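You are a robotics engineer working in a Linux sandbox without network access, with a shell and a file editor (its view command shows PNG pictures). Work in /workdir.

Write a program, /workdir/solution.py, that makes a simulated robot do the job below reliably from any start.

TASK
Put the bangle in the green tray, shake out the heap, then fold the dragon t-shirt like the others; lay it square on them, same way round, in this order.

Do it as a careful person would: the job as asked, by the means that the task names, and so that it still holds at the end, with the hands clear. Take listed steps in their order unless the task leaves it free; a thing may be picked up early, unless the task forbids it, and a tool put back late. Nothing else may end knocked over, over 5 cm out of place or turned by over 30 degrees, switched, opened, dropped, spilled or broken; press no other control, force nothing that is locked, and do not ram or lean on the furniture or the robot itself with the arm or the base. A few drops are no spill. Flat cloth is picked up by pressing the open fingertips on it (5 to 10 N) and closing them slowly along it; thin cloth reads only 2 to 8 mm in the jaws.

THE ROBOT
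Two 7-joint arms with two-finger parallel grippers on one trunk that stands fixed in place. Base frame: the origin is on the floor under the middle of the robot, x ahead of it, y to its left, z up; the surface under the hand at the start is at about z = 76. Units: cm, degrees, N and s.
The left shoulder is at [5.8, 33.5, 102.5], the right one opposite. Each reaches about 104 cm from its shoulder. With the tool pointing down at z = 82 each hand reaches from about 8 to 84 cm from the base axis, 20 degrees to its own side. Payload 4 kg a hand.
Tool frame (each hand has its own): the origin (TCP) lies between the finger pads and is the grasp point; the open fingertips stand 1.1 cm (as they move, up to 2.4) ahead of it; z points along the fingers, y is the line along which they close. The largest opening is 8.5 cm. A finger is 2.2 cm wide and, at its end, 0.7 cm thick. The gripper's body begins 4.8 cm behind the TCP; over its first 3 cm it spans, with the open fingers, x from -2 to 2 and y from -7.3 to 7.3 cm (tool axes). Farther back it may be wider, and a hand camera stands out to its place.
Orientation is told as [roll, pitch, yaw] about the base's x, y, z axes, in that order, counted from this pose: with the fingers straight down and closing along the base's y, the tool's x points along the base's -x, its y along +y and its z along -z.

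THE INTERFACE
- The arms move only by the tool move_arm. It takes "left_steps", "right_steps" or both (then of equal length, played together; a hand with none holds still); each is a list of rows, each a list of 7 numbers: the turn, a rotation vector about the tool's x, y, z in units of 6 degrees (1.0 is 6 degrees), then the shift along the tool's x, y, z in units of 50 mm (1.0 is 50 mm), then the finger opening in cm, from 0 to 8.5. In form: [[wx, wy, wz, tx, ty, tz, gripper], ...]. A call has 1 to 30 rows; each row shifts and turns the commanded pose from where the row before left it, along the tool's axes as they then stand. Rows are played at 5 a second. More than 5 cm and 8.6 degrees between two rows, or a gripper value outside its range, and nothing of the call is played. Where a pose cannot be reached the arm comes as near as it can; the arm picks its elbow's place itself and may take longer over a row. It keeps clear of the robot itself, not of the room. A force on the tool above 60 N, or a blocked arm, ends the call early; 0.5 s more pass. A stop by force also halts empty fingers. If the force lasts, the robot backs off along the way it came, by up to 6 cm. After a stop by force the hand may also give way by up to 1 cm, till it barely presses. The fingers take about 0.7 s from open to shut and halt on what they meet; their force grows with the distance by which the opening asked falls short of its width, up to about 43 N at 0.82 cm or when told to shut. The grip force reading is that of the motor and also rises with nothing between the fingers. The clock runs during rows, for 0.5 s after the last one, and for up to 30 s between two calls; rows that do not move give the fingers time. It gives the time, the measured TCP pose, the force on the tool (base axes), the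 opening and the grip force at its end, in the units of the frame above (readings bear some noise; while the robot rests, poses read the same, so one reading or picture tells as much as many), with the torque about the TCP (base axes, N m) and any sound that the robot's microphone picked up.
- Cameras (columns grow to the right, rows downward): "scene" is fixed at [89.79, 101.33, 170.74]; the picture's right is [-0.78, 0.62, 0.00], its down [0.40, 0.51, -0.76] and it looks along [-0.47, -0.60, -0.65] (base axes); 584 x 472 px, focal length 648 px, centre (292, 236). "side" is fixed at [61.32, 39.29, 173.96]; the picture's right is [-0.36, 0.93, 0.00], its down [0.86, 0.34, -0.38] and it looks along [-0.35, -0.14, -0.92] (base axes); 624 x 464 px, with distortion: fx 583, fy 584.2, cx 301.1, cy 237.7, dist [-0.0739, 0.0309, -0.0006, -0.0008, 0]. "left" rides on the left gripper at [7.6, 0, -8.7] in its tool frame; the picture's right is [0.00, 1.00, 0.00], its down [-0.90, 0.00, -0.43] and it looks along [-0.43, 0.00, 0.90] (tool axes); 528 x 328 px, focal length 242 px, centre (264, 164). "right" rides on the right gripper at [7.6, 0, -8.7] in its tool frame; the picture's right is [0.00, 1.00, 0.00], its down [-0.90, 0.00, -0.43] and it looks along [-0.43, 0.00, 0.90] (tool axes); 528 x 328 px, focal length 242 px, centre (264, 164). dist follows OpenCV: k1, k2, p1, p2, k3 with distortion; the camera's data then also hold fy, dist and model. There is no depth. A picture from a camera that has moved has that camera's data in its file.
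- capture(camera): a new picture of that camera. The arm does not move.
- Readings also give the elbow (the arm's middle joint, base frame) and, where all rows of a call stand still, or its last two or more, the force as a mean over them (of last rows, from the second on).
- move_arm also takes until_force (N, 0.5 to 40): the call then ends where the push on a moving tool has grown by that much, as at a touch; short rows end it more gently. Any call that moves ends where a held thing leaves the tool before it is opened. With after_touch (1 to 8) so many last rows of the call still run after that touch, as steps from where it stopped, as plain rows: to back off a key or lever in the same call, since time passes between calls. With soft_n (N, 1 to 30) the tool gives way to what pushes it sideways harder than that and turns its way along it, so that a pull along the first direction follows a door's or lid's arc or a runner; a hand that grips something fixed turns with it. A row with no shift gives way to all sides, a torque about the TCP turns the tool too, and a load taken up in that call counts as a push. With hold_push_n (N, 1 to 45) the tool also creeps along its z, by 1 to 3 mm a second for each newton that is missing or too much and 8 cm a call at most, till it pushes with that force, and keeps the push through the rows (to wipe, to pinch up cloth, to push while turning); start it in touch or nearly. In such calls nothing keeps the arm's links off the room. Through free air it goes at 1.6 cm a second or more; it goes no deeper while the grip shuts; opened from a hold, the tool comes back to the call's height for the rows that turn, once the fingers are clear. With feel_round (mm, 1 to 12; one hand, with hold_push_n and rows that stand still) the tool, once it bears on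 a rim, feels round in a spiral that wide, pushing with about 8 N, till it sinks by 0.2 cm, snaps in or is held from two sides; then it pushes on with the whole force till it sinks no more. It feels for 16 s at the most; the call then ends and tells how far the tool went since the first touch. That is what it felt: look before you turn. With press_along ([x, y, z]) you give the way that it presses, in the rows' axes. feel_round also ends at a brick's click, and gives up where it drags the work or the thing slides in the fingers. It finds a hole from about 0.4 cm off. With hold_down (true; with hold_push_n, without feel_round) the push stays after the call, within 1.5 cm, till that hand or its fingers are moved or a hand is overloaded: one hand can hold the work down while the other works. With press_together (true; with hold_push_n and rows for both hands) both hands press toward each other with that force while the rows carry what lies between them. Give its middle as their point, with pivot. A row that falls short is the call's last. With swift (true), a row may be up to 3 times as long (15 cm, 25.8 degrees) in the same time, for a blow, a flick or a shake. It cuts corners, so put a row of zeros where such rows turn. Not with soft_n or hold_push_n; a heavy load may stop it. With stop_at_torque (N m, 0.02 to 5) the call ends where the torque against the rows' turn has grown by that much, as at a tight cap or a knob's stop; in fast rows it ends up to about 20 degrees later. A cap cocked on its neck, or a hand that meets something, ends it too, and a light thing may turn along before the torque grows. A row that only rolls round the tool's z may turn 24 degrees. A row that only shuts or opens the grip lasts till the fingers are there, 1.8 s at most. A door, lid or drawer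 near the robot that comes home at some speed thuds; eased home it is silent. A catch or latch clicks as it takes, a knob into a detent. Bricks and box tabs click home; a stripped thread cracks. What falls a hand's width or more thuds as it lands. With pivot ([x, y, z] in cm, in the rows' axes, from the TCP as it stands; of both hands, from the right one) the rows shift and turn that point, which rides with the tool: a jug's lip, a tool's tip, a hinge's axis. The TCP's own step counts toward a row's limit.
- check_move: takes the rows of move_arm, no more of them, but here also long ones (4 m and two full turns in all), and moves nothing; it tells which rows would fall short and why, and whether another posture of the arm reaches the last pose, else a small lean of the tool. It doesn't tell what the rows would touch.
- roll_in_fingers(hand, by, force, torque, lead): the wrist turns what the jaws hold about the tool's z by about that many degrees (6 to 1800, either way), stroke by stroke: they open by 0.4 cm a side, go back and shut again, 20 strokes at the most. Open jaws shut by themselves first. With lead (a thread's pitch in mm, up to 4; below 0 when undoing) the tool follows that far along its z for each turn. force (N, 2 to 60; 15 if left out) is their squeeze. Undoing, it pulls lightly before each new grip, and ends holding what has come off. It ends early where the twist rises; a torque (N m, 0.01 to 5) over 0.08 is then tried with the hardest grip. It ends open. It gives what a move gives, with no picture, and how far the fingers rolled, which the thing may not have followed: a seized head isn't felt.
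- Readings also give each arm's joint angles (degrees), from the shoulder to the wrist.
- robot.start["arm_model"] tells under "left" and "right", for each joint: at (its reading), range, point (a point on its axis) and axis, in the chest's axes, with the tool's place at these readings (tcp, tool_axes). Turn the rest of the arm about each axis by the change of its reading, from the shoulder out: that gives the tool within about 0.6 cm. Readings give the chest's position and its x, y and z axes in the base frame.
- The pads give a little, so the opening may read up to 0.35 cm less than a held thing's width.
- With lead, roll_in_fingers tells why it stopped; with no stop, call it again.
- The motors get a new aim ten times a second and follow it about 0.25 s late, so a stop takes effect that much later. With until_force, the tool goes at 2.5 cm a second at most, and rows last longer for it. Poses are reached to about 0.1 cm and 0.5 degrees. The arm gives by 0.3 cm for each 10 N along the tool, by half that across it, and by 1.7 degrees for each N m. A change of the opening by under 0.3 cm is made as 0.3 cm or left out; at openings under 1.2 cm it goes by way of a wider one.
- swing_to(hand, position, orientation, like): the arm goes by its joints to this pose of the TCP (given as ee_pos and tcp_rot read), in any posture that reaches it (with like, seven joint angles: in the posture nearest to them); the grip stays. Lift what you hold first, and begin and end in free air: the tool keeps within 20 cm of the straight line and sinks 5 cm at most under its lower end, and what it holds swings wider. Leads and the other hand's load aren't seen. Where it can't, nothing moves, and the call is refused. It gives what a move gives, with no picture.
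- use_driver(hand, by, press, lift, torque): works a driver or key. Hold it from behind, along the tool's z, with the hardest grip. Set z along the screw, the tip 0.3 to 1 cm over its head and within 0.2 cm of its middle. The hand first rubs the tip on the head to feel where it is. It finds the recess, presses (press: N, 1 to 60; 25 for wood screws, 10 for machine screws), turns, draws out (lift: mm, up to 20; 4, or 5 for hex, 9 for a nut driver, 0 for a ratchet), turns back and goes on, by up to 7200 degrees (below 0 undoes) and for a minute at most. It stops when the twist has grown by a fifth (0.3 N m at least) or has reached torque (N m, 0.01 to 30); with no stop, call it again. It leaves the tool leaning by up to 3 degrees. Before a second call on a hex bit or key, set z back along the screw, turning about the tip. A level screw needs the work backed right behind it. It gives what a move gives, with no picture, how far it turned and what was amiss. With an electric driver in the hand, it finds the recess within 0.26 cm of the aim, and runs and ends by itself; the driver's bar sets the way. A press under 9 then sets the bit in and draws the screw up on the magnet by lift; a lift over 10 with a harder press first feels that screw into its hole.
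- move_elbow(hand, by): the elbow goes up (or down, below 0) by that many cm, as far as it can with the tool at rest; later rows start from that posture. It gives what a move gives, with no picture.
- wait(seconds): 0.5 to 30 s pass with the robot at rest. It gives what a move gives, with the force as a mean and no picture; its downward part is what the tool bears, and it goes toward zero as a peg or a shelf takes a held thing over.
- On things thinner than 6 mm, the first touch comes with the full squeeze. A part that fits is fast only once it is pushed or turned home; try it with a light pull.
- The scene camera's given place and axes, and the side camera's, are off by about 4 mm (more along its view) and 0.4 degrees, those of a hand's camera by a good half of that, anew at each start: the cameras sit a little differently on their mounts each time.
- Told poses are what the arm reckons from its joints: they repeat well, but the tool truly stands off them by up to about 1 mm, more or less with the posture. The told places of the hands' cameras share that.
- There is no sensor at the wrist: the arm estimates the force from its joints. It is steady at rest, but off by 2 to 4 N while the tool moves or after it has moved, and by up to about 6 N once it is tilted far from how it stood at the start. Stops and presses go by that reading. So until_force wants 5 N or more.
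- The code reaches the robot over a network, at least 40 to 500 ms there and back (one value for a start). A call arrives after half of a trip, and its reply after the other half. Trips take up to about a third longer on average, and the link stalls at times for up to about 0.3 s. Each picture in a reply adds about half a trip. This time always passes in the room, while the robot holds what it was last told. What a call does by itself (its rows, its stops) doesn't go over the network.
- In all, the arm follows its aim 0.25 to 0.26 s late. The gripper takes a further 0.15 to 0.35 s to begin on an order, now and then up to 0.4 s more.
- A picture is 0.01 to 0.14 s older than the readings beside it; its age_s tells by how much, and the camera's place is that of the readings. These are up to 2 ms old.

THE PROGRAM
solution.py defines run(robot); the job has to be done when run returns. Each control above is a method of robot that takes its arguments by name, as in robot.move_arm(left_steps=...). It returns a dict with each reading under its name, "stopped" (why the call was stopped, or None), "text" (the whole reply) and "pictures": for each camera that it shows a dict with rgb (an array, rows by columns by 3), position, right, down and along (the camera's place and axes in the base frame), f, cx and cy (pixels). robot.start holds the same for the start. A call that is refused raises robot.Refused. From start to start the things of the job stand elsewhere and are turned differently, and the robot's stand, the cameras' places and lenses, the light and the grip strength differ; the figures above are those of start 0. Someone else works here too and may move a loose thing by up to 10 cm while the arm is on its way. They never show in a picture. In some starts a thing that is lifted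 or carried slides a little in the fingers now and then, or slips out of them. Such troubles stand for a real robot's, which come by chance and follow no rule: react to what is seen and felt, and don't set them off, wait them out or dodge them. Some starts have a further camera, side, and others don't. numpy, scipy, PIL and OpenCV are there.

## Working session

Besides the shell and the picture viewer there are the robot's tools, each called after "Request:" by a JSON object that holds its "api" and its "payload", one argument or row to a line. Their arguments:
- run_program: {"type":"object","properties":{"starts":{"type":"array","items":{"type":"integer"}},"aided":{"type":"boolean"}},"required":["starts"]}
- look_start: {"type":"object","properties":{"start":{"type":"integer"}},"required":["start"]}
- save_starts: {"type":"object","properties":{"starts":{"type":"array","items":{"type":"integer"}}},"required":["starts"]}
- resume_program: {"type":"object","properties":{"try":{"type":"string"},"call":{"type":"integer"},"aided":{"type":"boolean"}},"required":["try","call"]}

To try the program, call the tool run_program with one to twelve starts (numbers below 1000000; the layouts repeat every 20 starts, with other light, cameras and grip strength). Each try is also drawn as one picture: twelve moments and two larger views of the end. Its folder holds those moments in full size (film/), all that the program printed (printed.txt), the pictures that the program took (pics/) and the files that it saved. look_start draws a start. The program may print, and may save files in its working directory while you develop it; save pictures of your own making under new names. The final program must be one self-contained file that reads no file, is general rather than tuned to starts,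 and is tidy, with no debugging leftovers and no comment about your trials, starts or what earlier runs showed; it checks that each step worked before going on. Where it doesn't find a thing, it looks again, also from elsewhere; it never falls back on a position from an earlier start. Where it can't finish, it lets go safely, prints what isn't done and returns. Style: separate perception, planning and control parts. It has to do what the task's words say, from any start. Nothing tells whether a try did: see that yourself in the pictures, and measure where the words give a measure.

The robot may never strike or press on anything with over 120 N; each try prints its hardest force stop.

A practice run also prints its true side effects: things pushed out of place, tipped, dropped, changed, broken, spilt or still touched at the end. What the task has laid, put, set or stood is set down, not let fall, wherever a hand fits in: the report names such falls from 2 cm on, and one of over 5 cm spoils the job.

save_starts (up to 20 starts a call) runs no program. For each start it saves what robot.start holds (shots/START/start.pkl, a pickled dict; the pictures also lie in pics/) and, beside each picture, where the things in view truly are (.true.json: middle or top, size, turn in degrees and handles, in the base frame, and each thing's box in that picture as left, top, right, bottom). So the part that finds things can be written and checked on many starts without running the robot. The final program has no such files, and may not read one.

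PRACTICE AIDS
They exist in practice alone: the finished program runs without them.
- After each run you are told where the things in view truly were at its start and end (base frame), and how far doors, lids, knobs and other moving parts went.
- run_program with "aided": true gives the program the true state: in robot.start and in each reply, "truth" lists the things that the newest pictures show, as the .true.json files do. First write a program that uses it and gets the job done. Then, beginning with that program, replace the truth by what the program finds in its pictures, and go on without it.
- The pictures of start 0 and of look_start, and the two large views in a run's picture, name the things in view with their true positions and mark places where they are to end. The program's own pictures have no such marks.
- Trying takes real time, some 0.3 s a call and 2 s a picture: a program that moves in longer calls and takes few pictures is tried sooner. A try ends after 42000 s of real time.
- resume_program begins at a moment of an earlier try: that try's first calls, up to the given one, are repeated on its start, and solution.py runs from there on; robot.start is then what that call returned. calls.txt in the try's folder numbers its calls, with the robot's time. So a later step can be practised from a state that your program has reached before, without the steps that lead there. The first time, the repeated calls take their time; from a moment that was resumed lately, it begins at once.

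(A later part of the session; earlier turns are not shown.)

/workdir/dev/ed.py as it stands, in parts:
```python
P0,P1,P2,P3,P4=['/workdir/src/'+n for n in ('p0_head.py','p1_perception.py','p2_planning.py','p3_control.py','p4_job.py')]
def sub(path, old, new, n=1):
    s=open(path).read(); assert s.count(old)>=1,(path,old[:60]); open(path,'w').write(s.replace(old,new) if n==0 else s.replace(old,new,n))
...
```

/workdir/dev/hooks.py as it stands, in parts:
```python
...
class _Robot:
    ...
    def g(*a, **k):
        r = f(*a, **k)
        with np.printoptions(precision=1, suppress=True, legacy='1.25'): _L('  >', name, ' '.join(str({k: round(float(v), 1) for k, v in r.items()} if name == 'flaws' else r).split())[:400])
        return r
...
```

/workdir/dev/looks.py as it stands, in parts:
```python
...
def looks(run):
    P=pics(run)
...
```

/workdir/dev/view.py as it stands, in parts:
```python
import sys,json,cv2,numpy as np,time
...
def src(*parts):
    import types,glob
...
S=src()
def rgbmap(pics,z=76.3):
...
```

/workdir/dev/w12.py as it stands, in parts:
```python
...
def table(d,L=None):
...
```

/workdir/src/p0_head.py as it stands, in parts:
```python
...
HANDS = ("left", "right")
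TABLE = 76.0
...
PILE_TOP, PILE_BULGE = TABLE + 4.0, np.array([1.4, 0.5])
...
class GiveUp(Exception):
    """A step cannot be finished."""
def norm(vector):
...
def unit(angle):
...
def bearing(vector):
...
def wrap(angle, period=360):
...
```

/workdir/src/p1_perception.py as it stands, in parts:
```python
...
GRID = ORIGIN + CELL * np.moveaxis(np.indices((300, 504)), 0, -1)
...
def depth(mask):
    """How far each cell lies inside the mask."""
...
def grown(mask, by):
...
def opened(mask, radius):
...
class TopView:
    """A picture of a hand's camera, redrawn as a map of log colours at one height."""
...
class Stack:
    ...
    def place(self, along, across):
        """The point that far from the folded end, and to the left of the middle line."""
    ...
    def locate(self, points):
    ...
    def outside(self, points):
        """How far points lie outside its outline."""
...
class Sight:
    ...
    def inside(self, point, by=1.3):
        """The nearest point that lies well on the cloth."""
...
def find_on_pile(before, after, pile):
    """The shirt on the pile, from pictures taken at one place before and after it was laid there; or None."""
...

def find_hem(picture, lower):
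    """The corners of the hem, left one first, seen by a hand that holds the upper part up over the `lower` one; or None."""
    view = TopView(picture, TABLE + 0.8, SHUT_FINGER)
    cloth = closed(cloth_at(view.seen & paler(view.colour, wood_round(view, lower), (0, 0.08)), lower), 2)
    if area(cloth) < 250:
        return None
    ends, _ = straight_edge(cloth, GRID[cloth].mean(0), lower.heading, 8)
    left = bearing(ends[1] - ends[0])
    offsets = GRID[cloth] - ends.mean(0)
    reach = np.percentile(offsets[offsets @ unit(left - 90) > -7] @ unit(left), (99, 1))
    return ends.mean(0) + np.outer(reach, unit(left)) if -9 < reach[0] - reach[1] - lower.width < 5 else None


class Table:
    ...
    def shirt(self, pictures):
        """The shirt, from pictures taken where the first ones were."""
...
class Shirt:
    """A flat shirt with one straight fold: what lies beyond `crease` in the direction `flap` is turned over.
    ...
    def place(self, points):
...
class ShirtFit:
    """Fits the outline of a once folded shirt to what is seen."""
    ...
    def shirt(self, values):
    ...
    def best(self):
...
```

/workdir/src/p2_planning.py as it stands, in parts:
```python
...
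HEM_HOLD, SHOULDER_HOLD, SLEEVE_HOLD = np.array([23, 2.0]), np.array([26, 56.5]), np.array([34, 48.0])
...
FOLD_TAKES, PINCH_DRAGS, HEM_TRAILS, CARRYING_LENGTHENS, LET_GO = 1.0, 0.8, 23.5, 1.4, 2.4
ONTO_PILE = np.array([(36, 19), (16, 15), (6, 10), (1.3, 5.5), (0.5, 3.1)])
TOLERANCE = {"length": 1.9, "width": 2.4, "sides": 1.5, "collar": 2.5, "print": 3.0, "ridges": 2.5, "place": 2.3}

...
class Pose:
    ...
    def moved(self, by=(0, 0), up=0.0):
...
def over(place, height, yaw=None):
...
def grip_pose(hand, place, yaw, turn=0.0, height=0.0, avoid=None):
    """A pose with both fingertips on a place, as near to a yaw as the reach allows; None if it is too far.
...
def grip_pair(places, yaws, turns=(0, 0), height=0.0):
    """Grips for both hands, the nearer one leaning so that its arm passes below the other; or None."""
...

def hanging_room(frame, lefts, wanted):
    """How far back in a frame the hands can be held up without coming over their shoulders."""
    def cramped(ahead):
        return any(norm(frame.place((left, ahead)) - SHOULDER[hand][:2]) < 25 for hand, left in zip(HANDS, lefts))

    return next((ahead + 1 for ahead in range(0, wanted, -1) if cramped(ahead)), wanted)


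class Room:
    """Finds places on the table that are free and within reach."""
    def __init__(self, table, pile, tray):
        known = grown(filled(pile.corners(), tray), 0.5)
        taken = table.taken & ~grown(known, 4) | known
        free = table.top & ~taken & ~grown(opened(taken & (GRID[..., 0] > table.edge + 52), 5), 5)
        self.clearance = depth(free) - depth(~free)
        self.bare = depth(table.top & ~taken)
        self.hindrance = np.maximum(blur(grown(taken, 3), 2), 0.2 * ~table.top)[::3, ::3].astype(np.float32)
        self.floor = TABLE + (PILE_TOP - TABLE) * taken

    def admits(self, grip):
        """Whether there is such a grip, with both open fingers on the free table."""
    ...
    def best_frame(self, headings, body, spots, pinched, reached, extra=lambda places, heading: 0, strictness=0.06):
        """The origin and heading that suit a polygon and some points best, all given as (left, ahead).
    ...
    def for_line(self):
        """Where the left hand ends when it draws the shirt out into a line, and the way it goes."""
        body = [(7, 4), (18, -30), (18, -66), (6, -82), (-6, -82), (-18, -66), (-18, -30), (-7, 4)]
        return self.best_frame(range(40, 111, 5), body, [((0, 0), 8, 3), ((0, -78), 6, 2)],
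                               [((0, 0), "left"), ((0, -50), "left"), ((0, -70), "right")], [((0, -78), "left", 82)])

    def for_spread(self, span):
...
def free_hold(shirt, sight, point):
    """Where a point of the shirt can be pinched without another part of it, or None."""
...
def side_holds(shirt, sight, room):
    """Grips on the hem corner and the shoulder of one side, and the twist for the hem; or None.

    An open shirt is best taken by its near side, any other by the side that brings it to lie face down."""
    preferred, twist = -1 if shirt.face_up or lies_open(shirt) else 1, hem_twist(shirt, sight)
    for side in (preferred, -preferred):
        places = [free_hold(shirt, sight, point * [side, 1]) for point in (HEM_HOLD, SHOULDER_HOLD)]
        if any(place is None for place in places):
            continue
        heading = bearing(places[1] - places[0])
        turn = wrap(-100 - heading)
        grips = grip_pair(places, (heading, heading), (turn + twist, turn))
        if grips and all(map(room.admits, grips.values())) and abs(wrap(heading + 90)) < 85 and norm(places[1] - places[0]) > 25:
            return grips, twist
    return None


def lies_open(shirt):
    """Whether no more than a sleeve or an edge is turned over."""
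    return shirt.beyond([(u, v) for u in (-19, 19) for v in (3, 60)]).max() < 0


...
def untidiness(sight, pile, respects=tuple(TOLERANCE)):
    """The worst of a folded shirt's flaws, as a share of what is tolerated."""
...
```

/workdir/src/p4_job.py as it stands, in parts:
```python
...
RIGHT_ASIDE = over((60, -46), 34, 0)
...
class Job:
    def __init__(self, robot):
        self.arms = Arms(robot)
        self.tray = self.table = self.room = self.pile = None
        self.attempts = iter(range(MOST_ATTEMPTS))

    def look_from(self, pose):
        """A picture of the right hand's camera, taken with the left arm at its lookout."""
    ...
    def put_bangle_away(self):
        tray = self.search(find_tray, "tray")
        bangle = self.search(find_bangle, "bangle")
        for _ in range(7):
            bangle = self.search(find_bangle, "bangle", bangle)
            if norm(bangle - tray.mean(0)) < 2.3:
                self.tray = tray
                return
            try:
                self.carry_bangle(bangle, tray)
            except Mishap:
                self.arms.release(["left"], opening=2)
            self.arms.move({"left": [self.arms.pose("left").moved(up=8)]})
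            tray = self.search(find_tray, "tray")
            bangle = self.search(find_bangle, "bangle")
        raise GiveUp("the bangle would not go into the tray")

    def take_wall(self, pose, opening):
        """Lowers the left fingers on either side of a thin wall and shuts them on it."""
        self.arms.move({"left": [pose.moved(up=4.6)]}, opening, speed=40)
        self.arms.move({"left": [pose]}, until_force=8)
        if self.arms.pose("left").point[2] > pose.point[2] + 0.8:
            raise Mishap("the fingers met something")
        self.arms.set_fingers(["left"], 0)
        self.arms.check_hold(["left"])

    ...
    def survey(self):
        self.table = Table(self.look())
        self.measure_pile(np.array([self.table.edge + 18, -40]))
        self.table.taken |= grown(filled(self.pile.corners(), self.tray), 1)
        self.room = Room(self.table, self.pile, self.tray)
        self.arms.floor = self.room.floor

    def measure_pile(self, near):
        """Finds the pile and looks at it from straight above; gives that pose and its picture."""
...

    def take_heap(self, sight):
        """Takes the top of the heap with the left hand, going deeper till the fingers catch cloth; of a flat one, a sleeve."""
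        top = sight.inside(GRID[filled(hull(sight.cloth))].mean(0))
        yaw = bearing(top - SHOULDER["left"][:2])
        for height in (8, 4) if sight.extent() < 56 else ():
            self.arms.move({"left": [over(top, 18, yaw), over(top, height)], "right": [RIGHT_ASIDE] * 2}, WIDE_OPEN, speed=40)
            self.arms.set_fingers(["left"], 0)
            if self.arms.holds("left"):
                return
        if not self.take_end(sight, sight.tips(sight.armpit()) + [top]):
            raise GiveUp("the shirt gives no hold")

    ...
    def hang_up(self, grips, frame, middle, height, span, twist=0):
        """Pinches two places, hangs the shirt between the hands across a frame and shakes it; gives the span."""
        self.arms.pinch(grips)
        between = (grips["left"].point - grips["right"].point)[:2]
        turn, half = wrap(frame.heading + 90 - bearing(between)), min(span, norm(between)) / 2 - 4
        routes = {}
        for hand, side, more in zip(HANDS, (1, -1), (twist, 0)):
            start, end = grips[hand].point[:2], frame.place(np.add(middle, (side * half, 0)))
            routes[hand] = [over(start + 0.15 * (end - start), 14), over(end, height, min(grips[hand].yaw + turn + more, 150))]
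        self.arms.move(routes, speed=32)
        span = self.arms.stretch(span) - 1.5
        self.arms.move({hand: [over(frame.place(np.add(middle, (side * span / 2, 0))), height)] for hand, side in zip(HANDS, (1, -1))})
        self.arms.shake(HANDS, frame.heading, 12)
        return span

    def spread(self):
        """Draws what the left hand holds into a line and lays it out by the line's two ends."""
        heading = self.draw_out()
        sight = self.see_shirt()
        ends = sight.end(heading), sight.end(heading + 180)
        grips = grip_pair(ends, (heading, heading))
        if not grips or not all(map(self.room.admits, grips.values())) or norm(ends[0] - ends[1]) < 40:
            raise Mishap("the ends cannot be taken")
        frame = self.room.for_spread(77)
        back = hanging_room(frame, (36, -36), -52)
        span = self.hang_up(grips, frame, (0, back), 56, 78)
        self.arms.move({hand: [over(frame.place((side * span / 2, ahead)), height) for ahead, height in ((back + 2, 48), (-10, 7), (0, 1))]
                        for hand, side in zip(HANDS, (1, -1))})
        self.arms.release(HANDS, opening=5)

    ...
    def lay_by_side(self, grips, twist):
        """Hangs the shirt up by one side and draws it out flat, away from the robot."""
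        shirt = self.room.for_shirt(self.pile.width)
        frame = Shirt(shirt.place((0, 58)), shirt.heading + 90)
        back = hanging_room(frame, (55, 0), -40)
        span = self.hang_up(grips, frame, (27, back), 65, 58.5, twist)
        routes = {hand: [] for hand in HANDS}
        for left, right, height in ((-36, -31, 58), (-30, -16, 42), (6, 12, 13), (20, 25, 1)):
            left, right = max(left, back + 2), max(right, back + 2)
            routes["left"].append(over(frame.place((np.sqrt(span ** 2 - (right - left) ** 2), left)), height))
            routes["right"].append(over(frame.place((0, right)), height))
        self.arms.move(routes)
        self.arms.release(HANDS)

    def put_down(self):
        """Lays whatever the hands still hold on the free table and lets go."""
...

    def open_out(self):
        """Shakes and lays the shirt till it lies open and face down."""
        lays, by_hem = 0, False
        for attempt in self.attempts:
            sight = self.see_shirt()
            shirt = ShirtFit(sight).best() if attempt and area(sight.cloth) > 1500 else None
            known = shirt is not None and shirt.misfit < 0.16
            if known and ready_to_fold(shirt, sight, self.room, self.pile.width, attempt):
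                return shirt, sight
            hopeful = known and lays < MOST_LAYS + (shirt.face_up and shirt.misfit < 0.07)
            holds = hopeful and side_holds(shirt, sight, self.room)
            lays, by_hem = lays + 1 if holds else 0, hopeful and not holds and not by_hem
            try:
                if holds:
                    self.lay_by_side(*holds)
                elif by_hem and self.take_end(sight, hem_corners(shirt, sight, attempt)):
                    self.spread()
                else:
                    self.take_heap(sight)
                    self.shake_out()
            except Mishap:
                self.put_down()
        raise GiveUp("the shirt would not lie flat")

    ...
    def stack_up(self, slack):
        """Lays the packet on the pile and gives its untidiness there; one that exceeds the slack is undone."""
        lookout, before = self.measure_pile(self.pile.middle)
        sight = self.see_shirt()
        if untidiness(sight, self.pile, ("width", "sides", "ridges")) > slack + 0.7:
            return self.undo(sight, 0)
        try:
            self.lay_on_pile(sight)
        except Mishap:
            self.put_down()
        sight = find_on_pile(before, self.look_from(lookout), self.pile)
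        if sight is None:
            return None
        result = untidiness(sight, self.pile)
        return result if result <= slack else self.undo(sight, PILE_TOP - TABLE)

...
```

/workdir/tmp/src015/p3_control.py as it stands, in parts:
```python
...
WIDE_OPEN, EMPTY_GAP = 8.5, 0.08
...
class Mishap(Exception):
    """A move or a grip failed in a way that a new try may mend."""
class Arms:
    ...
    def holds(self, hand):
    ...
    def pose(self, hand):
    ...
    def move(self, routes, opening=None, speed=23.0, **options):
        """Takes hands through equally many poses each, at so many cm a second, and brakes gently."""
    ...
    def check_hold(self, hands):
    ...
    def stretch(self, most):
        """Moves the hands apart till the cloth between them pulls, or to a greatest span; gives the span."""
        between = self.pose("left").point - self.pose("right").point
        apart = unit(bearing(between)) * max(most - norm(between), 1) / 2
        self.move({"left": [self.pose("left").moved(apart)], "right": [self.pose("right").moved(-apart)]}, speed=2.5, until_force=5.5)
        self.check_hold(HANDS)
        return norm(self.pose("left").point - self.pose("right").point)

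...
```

```bash
cd /workdir && cat dev/hooks.py && cat dev/t_open.py && cat dev/w12.py && cat dev/ed.py && cat dev/build.sh
```

```text
# ======== DEV HOOKS (not part of the final program)
import json as _json, time as _time, sys as _sys, traceback as _tb
CAP = 150 * 60
class _Cut(BaseException): pass
def _L(*a):
    with open('log.txt', 'a') as f: print(*a, file=f)
def _tag():
    f = _sys._getframe(2); names = []
    while f:
        if type(f.f_locals.get('self')).__name__ in ('Job', 'Arms') and f.f_code.co_name not in ('play', 'picture', 'move', 'fold_shirt', 'look', 'look_from', '<genexpr>', 'see_shirt', 'see_stack', '<listcomp>'): names.append(f.f_code.co_name)
        f = f.f_back
    return '.'.join(names[::-1])
class _Robot:
    def __init__(s, r): s.r = r; s.start = r.start; s.Refused = r.Refused; s.t0 = _time.time(); s.n = 0; s.meta = {}; s.t = 0; s.t1 = None; s.last = {}
    def note(s, r, tag, n=''):
        s.n += 1; s.last = r; dt = r['time_s'] - s.t; s.t = r['time_s']
        _L(f"{s.n} [{_time.time()-s.t0:.0f}] t={s.t:.1f} +{dt:.1f} {tag} {n}", *[f"{h[0]}{np.round(r[h+'_ee_pos'],1).tolist()} F{np.round(r[h+'_force']).astype(int).tolist()} g{r[h+'_finger_gap']} q{np.round(r[h+'_joint angles']).astype(int).tolist()}".replace(', ', ',') for h in HANDS], r['stopped'] or '', *[l for l in r['text'].split('\n') if not l.startswith(('left_', 'right_', 'time_s', 'chest')) and 'allow a turn' not in l])
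        return r
    def move_arm(s, **k):
        tag = _tag()
        if tag == 'stack_up.undo' and _time.time() - s.t0 > CAP - 600: raise _Cut()
        r = s.note(s.r.move_arm(**k), tag, len(k.get('left_steps') or k.get('right_steps')))
        if tag.endswith(EXTRA):
            for cam in ('scene', 'left', 'right'): s.save(cam, 'x.' + tag)
        return r
    def swing_to(s, **k): return s.note(s.r.swing_to(**k), _tag())
    def move_elbow(s, **k): return s.note(s.r.move_elbow(**k), _tag())
    def wait(s, **k): return s.note(s.r.wait(**k), _tag())
    def __getattr__(s, n): return getattr(s.r, n)
    def save(s, cam, tag):
        r = s.r.capture(camera=cam); s.n += 1
        _L(f"{s.n} cap {cam} {tag}", *[(t['own_corners'], t['lies_open']) for t in r.get('truth', []) if 'dragon' in t['name'] and cam == 'right'])
        p = dict(r['pictures'][cam]); cv2.imwrite(f'c{s.n:03d}_{cam}_{tag}.png', p.pop('rgb')[..., ::-1])
        s.meta[s.n] = dict(cam=cam, tag=tag, pic=p, truth=r.get('truth'), t=s.t)
        _json.dump(s.meta, open('meta.json', 'w'), default=lambda a: a.tolist()); return r
    def capture(s, camera):
        tag = _tag(); r = s.save(camera, tag)
        if tag == 'open_out' and camera == 'left' and _time.time() - s.t0 > CAP: raise _Cut()
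        return r
EXTRA = ('carry',)
def _logged(owner, name):
    f = getattr(owner, name) if owner else globals()[name]
    def g(*a, **k):
        r = f(*a, **k)
        with np.printoptions(precision=1, suppress=True, legacy='1.25'): _L('  >', name, ' '.join(str({k: round(float(v), 1) for k, v in r.items()} if name == 'flaws' else r).split())[:400])
        return r
    setattr(owner, name, g) if owner else globals().__setitem__(name, g)
for _o, _n in ((ShirtFit, 'best'), (Room, 'best_frame')): _logged(_o, _n)
for _n in 'side_holds box_round flaws untidiness far_crease near_crease find_pile find_bangle follow_tray find_hem over_hem tray_return'.split(): _logged(None, _n)
Mishap.__init__ = lambda s, *a: (_L('  ! Mishap', *a), Exception.__init__(s, *a))[1]
_run = run
def run(robot):
    try: _run(_Robot(robot))
    except _Cut: print('cut')
    except Exception: _L(_tb.format_exc()); print(_tb.format_exc()[-300:])
"""t_open.py RUN COLS starts: the looks of open_out, with the next grip of take_heap"""
from w12 import *
ims=[];lab=[]
for s,d in runs(sys.argv[1],sys.argv[3:]):
    L=looks(d); T=table(d,L)
    for n in [n for n in L if L[n][0]['meta']['tag']=='open_out']:
        g=T.shirt(L[n]); o=S.GRID[g.cloth].mean(0); im,to=framed(L[n],o,90,(-36,36),(-44,44),3.4,76.4,False)
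        h=S.hull(g.cloth); ln=S.norm(h[:,None]-h).max(); a=S.area(g.cloth)
        if os.environ.get('SMALL') and a>2000: continue
        mark=lambda c,col,r=3:cv2.circle(im,tuple(map(int,to((o[0]-c[0],c[1]-o[1])))),r,col,-1 if r<5 else 1)
        t=truth(L[n])
        if t:
            for c,col in zip(t['own_corners']+[t['neck']],((255,0,0),(0,0,255),(0,140,255),(255,200,0),(255,0,255))): mark(c,col)
        mark(g.tips(g.armpit())[0],(0,0,0),7)
        ims.append(im); lab.append(f'{s}:{n} A{a:.0f} L{ln:.0f}')
mont(ims,int(sys.argv[2]),'/workdir/tmp/m.png',None,lab)
"""world of a run: table, looks by tag"""
from gridv import *
import re,glob,pickle,os
np.set_printoptions(precision=1,suppress=True,linewidth=200)
def runs(run,only=()):
    for d in sorted(glob.glob(f'/workdir/runs/{run}_start*'),key=lambda d:int(d.split('start')[1])):
        s=d.split('start')[1]
        if not only or s in only: yield s,d
def table(d,L=None):
    L=L or looks(d); T=S.Table(L[min(L)]); A=list(pics(d).values())
    p=truth(A,'folded orange'); t=truth(A,'green tray')
    if p:
        pile=S.Stack(np.array(p['centre'][:2])-[0,.7],90+S.wrap(p['yaw'],90),36.5,28.3)
        tray=S.Stack(np.array(t['centre'][:2]),t['yaw'],13,13).corners()
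        T.taken|=S.grown(S.filled(pile.corners(),tray),1); T.pile,T.tray=pile,tray
    return T
P0,P1,P2,P3,P4=['/workdir/src/'+n for n in ('p0_head.py','p1_perception.py','p2_planning.py','p3_control.py','p4_job.py')]
def sub(path, old, new, n=1):
    s=open(path).read(); assert s.count(old)>=1,(path,old[:60]); open(path,'w').write(s.replace(old,new) if n==0 else s.replace(old,new,n))
def between(path, a, b, new):
    s=open(path).read(); i=s.index(a); j=s.index(b,i) if b else len(s); open(path,'w').write(s[:i]+new+s[j:])
#!/bin/sh
cd /workdir; if [ "$1" = final ]; then cat src/p*.py > solution.py; else cat src/p*.py dev/hooks.py $1 > solution.py; fi; python3 -c "import ast;ast.parse(open('solution.py').read())"; wc -l solution.py
```

```bash
cd /workdir && ls runs | tail -20 && cat dev/mock.py && cat dev/mock_steps.py && cat dev/tray_test.py
```

```text
015_start49
015_start50
015_start53
015_start55
015_start56
015_start57
015_start58
015_start59
016_start60
016_start62
016_start63
016_start64
016_start65
016_start67
016_start68
016_start69
016_start71
016_start72
016_start74
016_start78
"""kinematic dry run: no cloth, catches code errors, unreachable rows and arms that come near each other"""
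import sys,os; os.environ['OMP_NUM_THREADS']='1'; sys.path.insert(0,'/workdir/dev')
from ik import ik,K,to_rpy,rpy,Rot,pickle,json,np,HANDS,reach
from view import S,load
def tag():
    f=sys._getframe(2); names=[]
    while f:
        if type(f.f_locals.get('self')).__name__ in ('Job','Arms') and f.f_code.co_name not in ('play','move','fold_shirt'): names.append(f.f_code.co_name)
        f=f.f_back
    return '.'.join(names[::-1])
class Mock:
    class Refused(Exception): pass
    def __init__(s,n):
        s.start=pickle.load(open(f'/workdir/shots/{n}/start.pkl','rb')); s.out=[]
        s.q={h:np.array(s.start[h+'_joint angles']) for h in HANDS}; s.g={h:8.5 for h in HANDS}; s.t=0
    def read(s):
        r=dict(stopped=None,text='',time_s=s.t,pictures={})
        for h in HANDS:
            p,R,P,_=K[h].fk(s.q[h]); r.update({h+'_ee_pos':p.round(2).tolist(),h+'_tcp_rot':to_rpy(R).round(1).tolist(),h+'_force':[0,0,0],h+'_finger_gap':max(s.g[h],.5),h+'_joint angles':s.q[h].round(1).tolist(),h+'_grip_force':0,h+'_elbow':P[3].tolist()})
        return r
    def pts(s,h):
        p,R,P,_=K[h].fk(s.q[h]); c=[P[0],P[1],P[3],P[5],p-6*R[:,2]]
        return np.vstack([np.linspace(a,b,9) for a,b in zip(c,c[1:])])
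    def swing_to(s,hand,position,orientation,like):
        s.q[hand],e,a,_=reach(hand,position,rpy(*orientation),np.array(like,float)); s.t+=8; return s.read()
    def move_arm(s,left_steps=None,right_steps=None,swift=False,**kw):
        rows={h:r for h,r in zip(HANDS,(left_steps,right_steps)) if r}; n=len(next(iter(rows.values()))); assert n<=30
        st={h:list(K[h].fk(s.q[h])[:2]) for h in rows}; worst=(0,); gap=99
        for k in range(n):
            for h in rows:
                r=np.array(rows[h][k]); m=3 if swift else 1; p,R=st[h]
                assert np.linalg.norm(r[:3])*6<=8.6*m and np.linalg.norm(r[3:6])<=m and 0<=r[6]<=8.5,r
                p=p+R@r[3:6]*5; R=R@Rot.from_rotvec(r[:3]*6,degrees=True).as_matrix(); s.g[h]=r[6]; st[h]=[p,R]
                s.q[h],e,a,_=ik(h,p,R,s.q[h],15)
                if e>.5 or a>2: worst=max(worst,(float(round(e+a/4,1)),h[0],k,n,p.round().astype(int).tolist(),s.q[h].round().astype(int).tolist()))
            D=S.norm(s.pts('left')[:,None]-s.pts('right'))
            if D.min()<gap: gap=D.min(); i,j=np.unravel_index(D.argmin(),D.shape); where=f'row {k}/{n} links {i/9:.1f},{j/9:.1f} at {s.pts("left")[i].astype(int).tolist()} q{[s.q[h].astype(int).tolist()[:4] for h in HANDS]}'
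        s.t+=n*.2+.7
        if worst[0]: s.out.append(f'  SHORT {tag()} {worst}')
        if gap<14: s.out.append(f'  NEAR {tag()} {gap:.1f} {where}')
        return s.read()
    def move_elbow(s,hand,by): return s.read()
    def wait(s,seconds): s.t+=seconds; return s.read()
    def capture(s,camera): s.t+=.3; return dict(pictures={camera:s.start['pictures'][camera]},stopped=None,text='')
def world(n):
    r=f'/workdir/runs/00{5+n//10}_start{n}'; P=load(r,'ref'); T=S.Table(P)
    tr={t['name']:t for p in P for t in p['meta']['truth']}
    T.taken&=S.norm(S.GRID-tr['bangle']['centre'][:2])>7; t=tr['bangle tray']; tray=S.Stack(np.array(t['top'][:2]),t['yaw'],12,12).corners()
    T.taken=S.opened(T.taken,1)|S.filled(tray); T.top=(S.GRID[...,0]<104)&(S.GRID[...,0]>T.edge)
    return T,S.find_pile(load(r,'pile')[0],S.GRID[T.heap].mean(0)),np.array(tr['bangle']['centre'][:2]),tray
def sight(*polys):
    m=S.filled(*[p for p in polys if len(p)]); return S.Sight(m,m&False,m|True)
def main(n):
    m=Mock(n); job=S.Job(m); T,pile,b,tray=world(n); A=job.arms
    exec(open('/workdir/dev/mock_steps.py').read(),dict(globals(),**locals()))
    return f'{n} t={m.t:.0f}'+';'.join(m.out)+'\n'
def safe(n):
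    try: return main(n)
    except Exception: import traceback; return f'{n} '+' '.join(traceback.format_exc()[-170:].split())+'\n'
if __name__=='__main__':
    from multiprocessing import Pool
    print(*Pool(os.cpu_count()).map(safe,[int(a) for a in sys.argv[1:]] or range(20)),sep='')
_p=A.pinch
def pinch(grips,*a,**k):
    _p(grips,*a,**k); t=tag()
    if os.environ.get('V'): m.out.append('\n   '+t[:12]+' '+' '.join('%s%s y%d l%s>%s'%(h[0],grips[h].point[:2].astype(int).tolist(),grips[h].yaw,grips[h].lean.astype(int).tolist(),A.pose(h).lean.astype(int).tolist()) for h in sorted(grips)))
    if max(S.norm(g.lean-A.pose(h).lean) for h,g in grips.items())>3: m.out.append(' LEAN '+t)
A.pinch=pinch
for h in HANDS: A.swing(h,S.LOOKOUT[h])
job.search(lambda p:1,'x'); job.search(lambda p:1,'x',b); S.follow_tray=lambda p,c:c; job.search(lambda p:1,'x'); job.look()
job.table,job.room,job.pile=T,S.Room(T,pile,tray),pile; A.floor=job.room.floor; R=job.room
job.take_heap(sight(S.hull(T.heap)))
g=sight(R.for_line().place([(3,1),(15,-45),(3,-76),(-3,-76),(-15,-45),(-3,1)]))
seen=[g,g]; job.see_shirt=lambda:(job.look(),seen.pop(0))[1]
job.shake_out(); job.look()
f=R.for_spread(77); sh=S.Shirt(np.zeros(2),f.heading-138,-48); sh.crease=np.array([-24,0])@S.unit(sh.flap); sh.hem=f.place((39,0))-sh.place((-24,0))
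g=sight(*sh.parts()); hold=S.side_holds(sh,g,R)
if not hold: m.out.append('  no side hold')
else: job.lay_by_side(*hold); job.look()
sh=R.for_shirt(pile.width); sh.crease=26; sh.face_up=True; g=sight(*sh.parts()); job.lay_by_side(*S.side_holds(sh,g,R)); job.look()
sh.face_up=False; assert S.ready_to_fold(sh,g,R,28.2,0)
sl=S.sleeve_fold(sh,g,R)
m.out.append('  head %d sleeve %s'%(sh.heading,sl and round(S.norm(sl[1]['right'][-1].point-sl[0]['right'].point))))
body=S.cut(S.cut(S.OUTLINE,S.unit(0),13.5),S.unit(180),25); st=S.Stack(sh.place((0,33.3)),sh.heading,66.7,pile.width-1); pk=R.for_packet(st,pile)
seen=[sight(sh.place(body)),sight(st.corners()),sight(pk.corners())]
strip,g=job.fold_sides(sh,g)
keep=S.find_pile,S.find_on_pile,S.find_hem,S.untidiness
un=[0,5]
S.find_pile=lambda *a:pile; S.find_on_pile=lambda *a:sight(pile.corners()); S.find_hem=lambda p,l:np.array([l.place(l.length+1,9),l.place(l.length,-15)]); S.untidiness=lambda *a:(keep[3](*a),un.pop(0))[1]
job.shake_out=job.draw_out
try: job.fold_across(strip,g); job.stack_up(1); job.look()
finally: S.find_pile,S.find_on_pile,S.find_hem,S.untidiness=keep

def _fs(self):
    home = self.tray
    a = np.radians(18); R = np.array([[np.cos(a), np.sin(a)], [-np.sin(a), np.cos(a)]])
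    self.tray = (home - home.mean(0)) @ R + home.mean(0) + [5, 3]
    self.check_tray(); print('moved to', (self.tray.mean(0) - home.mean(0)).round(1))
    self.tray = home
Job.fold_shirt = _fs
```

```bash
cd /workdir/dev && cat > t_why.py <<'E'
"""t_why.py RUN start:n ...: why a look of open_out gave no fold or side hold"""
from w12 import *
run=sys.argv[1]; cache={}
for a in sys.argv[2:]:
    s,n=a.split(':'); n=int(n); d=f'/workdir/runs/{run}_start{s}'
    if s not in cache:
        L=looks(d); T=table(d,L); cache[s]=L,T,S.Room(T,T.pile,T.tray)
    L,T,R=cache[s]; g=T.shirt(L[n]); sh=S.ShirtFit(g).best()
    print(a,'edge %.0f'%T.edge,'tray',T.tray.mean(0),'hem',sh.hem,'head %.0f flap %.0f crease %.0f misfit %.3f up %s open %s'%(sh.heading,sh.flap,sh.crease,sh.misfit,sh.face_up,S.lies_open(sh)))
    for side in (1,-1):
        pl=[S.free_hold(sh,g,p*[side,1]) for p in (S.HEM_HOLD,S.SHOULDER_HOLD)]
        out=f'   side {side} {pl}'
        if all(p is not None for p in pl):
            h=S.bearing(pl[1]-pl[0]); turn=S.wrap(-100-h); gr=S.grip_pair(pl,(h,h),(turn+45,turn))
            out+=f' heading {h:.0f} single {[S.grip_pose(hd,p,h) is not None for hd,p in zip(S.HANDS,pl)]} pair {gr is not None} admits {gr and [R.admits(x) for x in gr.values()]}'
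        print(out)
    if S.lies_open(sh) and not sh.face_up:
        for side in (1,-1):
            ch={"left": np.linspace(S.HEM_HOLD, S.HEM_HOLD + [0, 15], 6), "right": np.linspace((33, 56), (21, 59), 11)}
            for hd in S.HANDS:
                pts=[g.inside(sh.place(p*[side,1])) for p in ch[hd]]
                print('   fold',side,hd,pts[0],pts[-1],[(S.grip_pose(hd,p,sh.heading) is not None)*1+2*R.admits(S.grip_pose(hd,p,sh.heading)) for p in pts])
E
python3 t_why.py 016 68:78 67:100 67:134 62:124 62:101 65:100 69:187
```

```text
68:78 edge 37 tray [55.6 68. ] hem [75.8 59.1] head 262 flap 352 crease 17 misfit 0.021 up False open False
   side 1 [None, array([93. , -0.3])]
   side -1 [array([53.3, 60.3]), array([42. ,  6.7])] heading -102 single [True, True] pair True admits [np.False_, np.True_]
67:100 edge 37 tray [55.8 50.3] hem [114.   47.8] head 206 flap 312 crease -19 misfit 0.096 up True open False
   side 1 [None, None]
   side -1 [None, array([52. , 46.3])]
67:134 edge 37 tray [55.8 50.3] hem [101.4   1.4] head 116 flap 222 crease -18 misfit 0.046 up False open False
   side 1 [array([79.3, -6.7]), array([53. , 40.3])] heading 119 single [True, True] pair False admits None
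   side -1 [None, array([96. , 63.7])]
62:124 edge 32 tray [52.2 44.7] hem [109.6   6.6] head 150 flap 231 crease -15 misfit 0.036 up False open False
   side 1 [array([ 96.3, -12.3]), array([47.7, 12.7])] heading 153 single [False, True] pair False admits None
   side -1 [None, array([74. , 57.7])]
62:101 edge 32 tray [52.2 44.7] hem [79.6 -2.9] head 65 flap 144 crease 17 misfit 0.058 up False open False
   side 1 [array([60.7, 12.3]), None]
   side -1 [array([ 97., -11.]), array([54.7, 23.7])] heading 141 single [False, True] pair False admits None
65:100 edge 27 tray [39.9 52. ] hem [106.5  12.7] head 155 flap 229 crease -16 misfit 0.024 up True open False
   side 1 [array([93.7, -6.3]), array([44.3, 12.7])] heading 159 single [True, True] pair True admits [np.True_, np.True_]
   side -1 [None, array([66., 60.])]
69:187 edge 27 tray [40.7 48.7] hem [72.6  2.7] head 60 flap 140 crease 18 misfit 0.145 up False open False
   side 1 [None, array([76.7, 62.7])]
   side -1 [array([93. , -6.3]), array([48.7, 25. ])] heading 145 single [True, True] pair False admits None
```

```bash
cd /workdir/dev && python3 t_open.py 016 8 68 62 67
```

```text
(no output)
```

View /workdir/tmp/m.png

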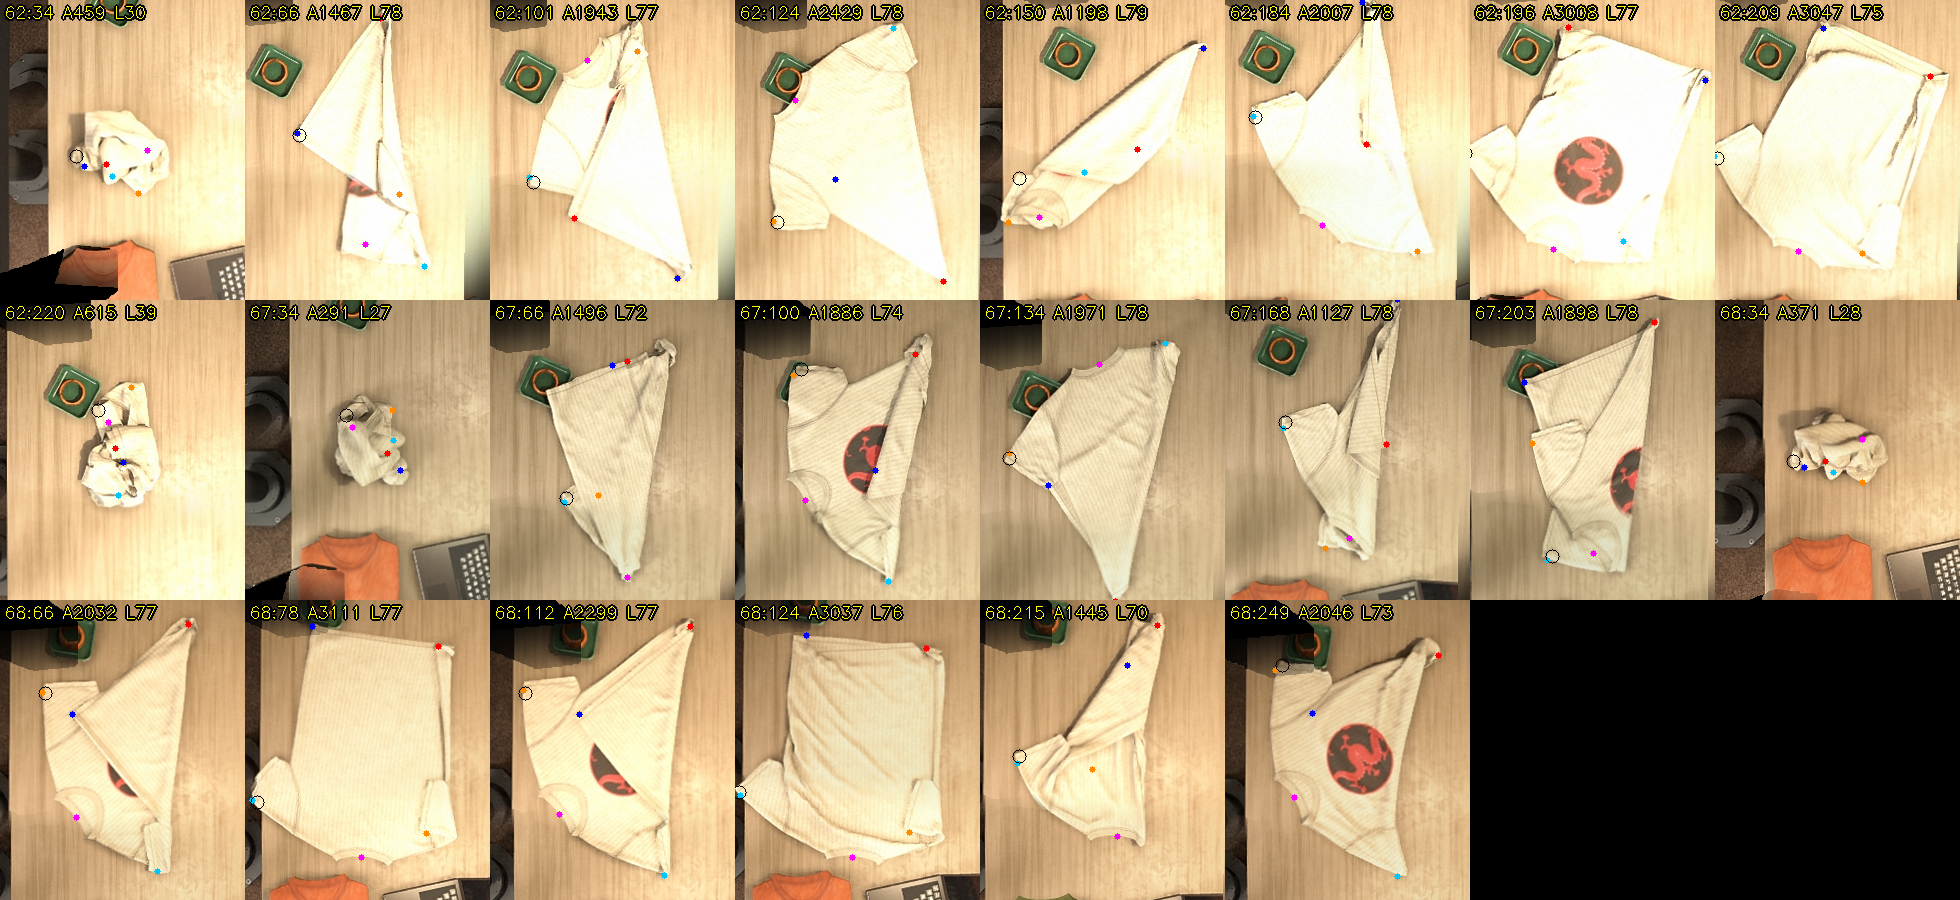

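```bash
cd /workdir && mkdir -p tmp/src016 && cp src/*.py tmp/src016/ && cd dev && cat > e17.py <<'E'
from ed import *
sub(P1,'''def find_hem(picture, lower):''','''def follow_pile(picture, pile):
    """The pile's top garment anew, by what shows of it beyond the folded end of the shirt on it."""
    view = TopView(picture, PILE_TOP - 0.5)
    shows = opened(view.seen & (view.redness > 0.3) & (pile.outside(GRID) < 9), 0.6)
    dragged = (PILE_BULGE[0] / 2 - pile.locate(GRID[shows])[:, 0]).max(initial=0)
    return replace(pile, middle=pile.middle - dragged * unit(pile.heading))


def find_hem(picture, lower):''')
sub(P2,'ONTO_PILE = np.array([(36, 19), (16, 15), (6, 10), (1.3, 5.5), (0.5, 3.1)])','ONTO_PILE = np.array([(34, 19), (22, 22), (14.3, 22), (6, 12.5), (1.5, 5.5), (0.5, 3.1)])')
sub(P2,'{"length": 1.9, "width": 2.4, "sides": 1.5, "collar": 2.5, "print": 3.0, "ridges": 2.5, "place": 2.3}','{"length": 1.5, "width": 2.0, "sides": 1.5, "collar": 2.5, "print": 3.0, "ridges": 2.5, "place": 2.2}')
sub(P2,'''def hanging_room(''','''def pile_return(pile, home):
    """The poses from which and to which the fingers push a dragged top garment home by its folded end; None if it is there."""
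    if (home.middle - pile.middle) @ unit(home.heading) < 1.2:
        return None
    return [over(stack.place(-behind, 0), PILE_TOP - TABLE - 1.8, home.heading - 180) for stack, behind in ((pile, 5.5), (home, 2.8))]


def hanging_room(''')
sub(P2,'''        self.clearance = depth(free) - depth(~free)
''','''        self.edge, self.clearance = table.edge, depth(free) - depth(~free)
''')
sub(P2,'''        return self.best_frame(range(40, 111, 5), body, [((0, 0), 8, 3), ((0, -78), 6, 2)],
                               [((0, 0), "left"), ((0, -50), "left"), ((0, -70), "right")], [((0, -78), "left", 82)])
''','''
        def near_edge(origins, heading):
            return 0.5 * np.maximum(self.edge + 22 - Shirt(origins, heading).place((0, -78))[:, 0], 0)

        return self.best_frame(range(40, 111, 5), body, [((0, 0), 8, 3), ((0, -78), 6, 2)],
                               [((0, 0), "left"), ((0, -50), "left"), ((0, -70), "right")], [((0, -78), "left", 82)], near_edge)
''')
sub(P2,'''    for side in (preferred, -preferred):
        places = [free_hold(shirt, sight, point * [side, 1]) for point in (HEM_HOLD, SHOULDER_HOLD)]
''','''    for inset, side in product((0, 4), (preferred, -preferred)):
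        places = [free_hold(shirt, sight, point * [side, 1]) for point in (HEM_HOLD + [0, inset], SHOULDER_HOLD)]
''')
sub(P2,'for u in (-19, 19) for v in (3, 60)]','for u in (-19, 17.5) for v in (3, 60)]')
sub(P3,'''        """Moves the hands apart till the cloth between them pulls, or to a greatest span; gives the span."""
        between = self.pose("left").point - self.pose("right").point
        apart = unit(bearing(between)) * max(most - norm(between), 1) / 2
        self.move({"left": [self.pose("left").moved(apart)], "right": [self.pose("right").moved(-apart)]}, speed=2.5, until_force=5.5)
        self.check_hold(HANDS)
''','''        """Moves the hands apart to a greatest span, or to a little less than where the cloth pulls; gives the span."""
        between = self.pose("left").point - self.pose("right").point

        def apart(by):
            return {hand: [self.pose(hand).moved(side * by * unit(bearing(between)))] for hand, side in zip(HANDS, (0.5, -0.5))}

        self.move(apart(max(most - norm(between), 1)), speed=2.5, until_force=5.5)
        if self.reading["stopped"]:
            self.move(apart(-1.5))
        self.check_hold(HANDS)
''')
sub(P4,'''        span = self.arms.stretch(span) - 1.5
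        self.arms.move({hand: [over(frame.place(np.add(middle, (side * span / 2, 0))), height)] for hand, side in zip(HANDS, (1, -1))})
''','''        span = self.arms.stretch(span)
''')
sub(P4,'min(span, norm(between)) / 2 - 4','min(span - 5, norm(between) - 8) / 2')
sub(P4,'(0, back), 56, 78)','(0, back), 56, 76.5)')
sub(P4,'65, 58.5, twist)','65, 57, twist)')
sub(P4,'''    def open_out(self):''','''    def carry_on(self):
        """After a mishap, spreads the shirt if the left hand alone still holds it, or else puts it down."""
        with suppress(Mishap):
            if self.arms.holds("left") and not self.arms.holds("right"):
                self.arms.move({"right": [RIGHT_ASIDE]}, WIDE_OPEN, speed=45)
                self.spread()
        self.put_down()

    def open_out(self):''')
sub(P4,'''            except Mishap:
                self.put_down()
        raise GiveUp("the shirt would not lie flat")''','''            except Mishap:
                self.carry_on()
        raise GiveUp("the shirt would not lie flat")''')
sub(P4,'self.tray = self.table = self.room = self.pile = None','self.tray = self.table = self.room = self.pile = self.pile_home = None')
sub(P4,'''        self.table.taken |= grown(''','''        self.pile_home = self.pile
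        self.table.taken |= grown(''')
sub(P4,'''    def take_heap(self, sight):''','''    def square_pile(self):
        """Measures the pile anew, after pushing its top garment back if the cloth has dragged it."""
        for _ in range(2):
            view = self.measure_pile(self.pile.middle)
            poses = pile_return(self.pile, self.pile_home)
            if not poses:
                return view
            with suppress(Mishap):
                self.reach_down("right", poses[0], 6)
                self.arms.move({"right": [poses[1]]}, until_force=12)
            self.arms.move({"right": [poses[0].moved(up=7)]})
        return self.measure_pile(self.pile.middle)

    def take_heap(self, sight):''')
sub(P4,'''    def take_wall(self, pose, opening):
        """Lowers the left fingers on either side of a thin wall and shuts them on it."""
        self.arms.move({"left": [pose.moved(up=4.6)]}, opening, speed=40)
        self.arms.move({"left": [pose]}, until_force=8)
        if self.arms.pose("left").point[2] > pose.point[2] + 0.8:
            raise Mishap("the fingers met something")
''','''    def reach_down(self, hand, pose, opening):
        """Lowers the open fingers gently to a pose."""
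        self.arms.move({hand: [pose.moved(up=4.6)]}, opening, speed=40)
        self.arms.move({hand: [pose]}, until_force=8)
        if self.arms.pose(hand).point[2] > pose.point[2] + 0.8:
            raise Mishap("the fingers met something")

    def take_wall(self, pose, opening):
        """Lowers the left fingers on either side of a thin wall and shuts them on it."""
        self.reach_down("left", pose, opening)
''')
sub(P4,'''        lookout, before = self.measure_pile(self.pile.middle)
''','''        lookout, before = self.square_pile()
''')
sub(P4,'''        sight = find_on_pile(before, self.look_from(lookout), self.pile)
        if sight is None:
            return None
        result = untidiness(sight, self.pile)
''','''        after = self.look_from(lookout)
        sight = find_on_pile(before, after, self.pile)
        if sight is None:
            return None
        result = max(untidiness(sight, pile) for pile in (self.pile, follow_pile(after, self.pile)))
''')
E
python3 e17.py && sh build.sh && cat t_onpile.py && grep -h "stretch" ../runs/016_start60/log.txt | cut -c1-400 | head -5
```

```text
1626 solution.py
"""t_onpile.py RUN COLS starts: on-pile picture, mask, and the pile's own outline"""
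from w12 import *
ims=[];lab=[]; K=int(os.environ.get('K',11))
for s,d in runs(sys.argv[1],sys.argv[3:]):
    for n,p in pics(d).items():
        if p['meta']['cam']=='right' and p['position'][1]<-20 and p['position'][2]>115 and p['meta']['tag'].startswith('stack_up'):
            if 'measure_pile' in p['meta']['tag']: before=p; continue
            pile=S.find_pile(before,np.array(before['position'][:2])); g=S.find_on_pile(before,p,pile)
            im,to=framed([p],pile.middle,pile.heading,(-20,20),(-23,23),K,81.3,False)
            loc=lambda q:to((pile.locate(q)-(pile.length/2,0))[...,::-1])
            cv2.polylines(im,[loc(pile.corners())],True,(255,0,0),1)
            if g:
                if not os.environ.get('CLEAN'):
                    for c in loc(S.GRID[g.cloth&~S.grown(g.cloth,-.34)])[::2]: cv2.circle(im,tuple(map(int,c)),1,(0,130,0),-1)
                print(s,n,'pile %.1f x %.1f'%(pile.length,pile.width),*[f'{k} {v:.1f}' for k,v in S.flaws(g,pile).items()],'->',round(S.untidiness(g,pile),2))
            ims.append(im); lab.append(f'{s}:{n}')
mont(ims,int(sys.argv[2]),'/workdir/tmp/m.png',None,lab)
58 [2053] t=154.2 +5.0 open_out.shake_out.spread.hang_up.stretch 19 l[24.6,63.5,133.3] F[1,-4,0] g0.47 q[-32,-4,28,60,-4,102,-39] r[38.4,-12.6,133.8] F[-2,2,0] g0.39 q[19,3,-8,52,-6,105,69] stopped in row 19 (left hand): the force on the tool changed by as much as was asked; the commanded pose now lies on the row's line, as far along as the tool got stopped in row 19 (left hand): the force on the 
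70 [2730] t=197.1 +3.5 open_out.lay_by_side.hang_up.stretch 13 l[34.3,64.5,142.6] F[0,-4,0] g0.29 q[-28,4,29,38,-9,103,-40] r[21.6,7.2,142.5] F[-1,2,1] g0.36 q[56,4,-14,39,0,100,18] 
82 [3290] t=239.9 +4.5 open_out.lay_by_side.hang_up.stretch 18 l[33.2,64.6,142.2] F[-1,-5,-2] g0.31 q[-41,4,18,40,-12,103,6] r[21.4,6.9,142.2] F[-2,1,1] g0.36 q[53,1,-14,46,-2,94,9] 
94 [3920] t=281.3 +3.8 open_out.lay_by_side.hang_up.stretch 14 l[34.3,64.3,142.6] F[0,-3,-1] g0.29 q[-19,5,41,38,-12,104,-69] r[21.4,7.1,142.2] F[-2,1,0] g0.36 q[55,4,-14,41,0,98,8] 
```

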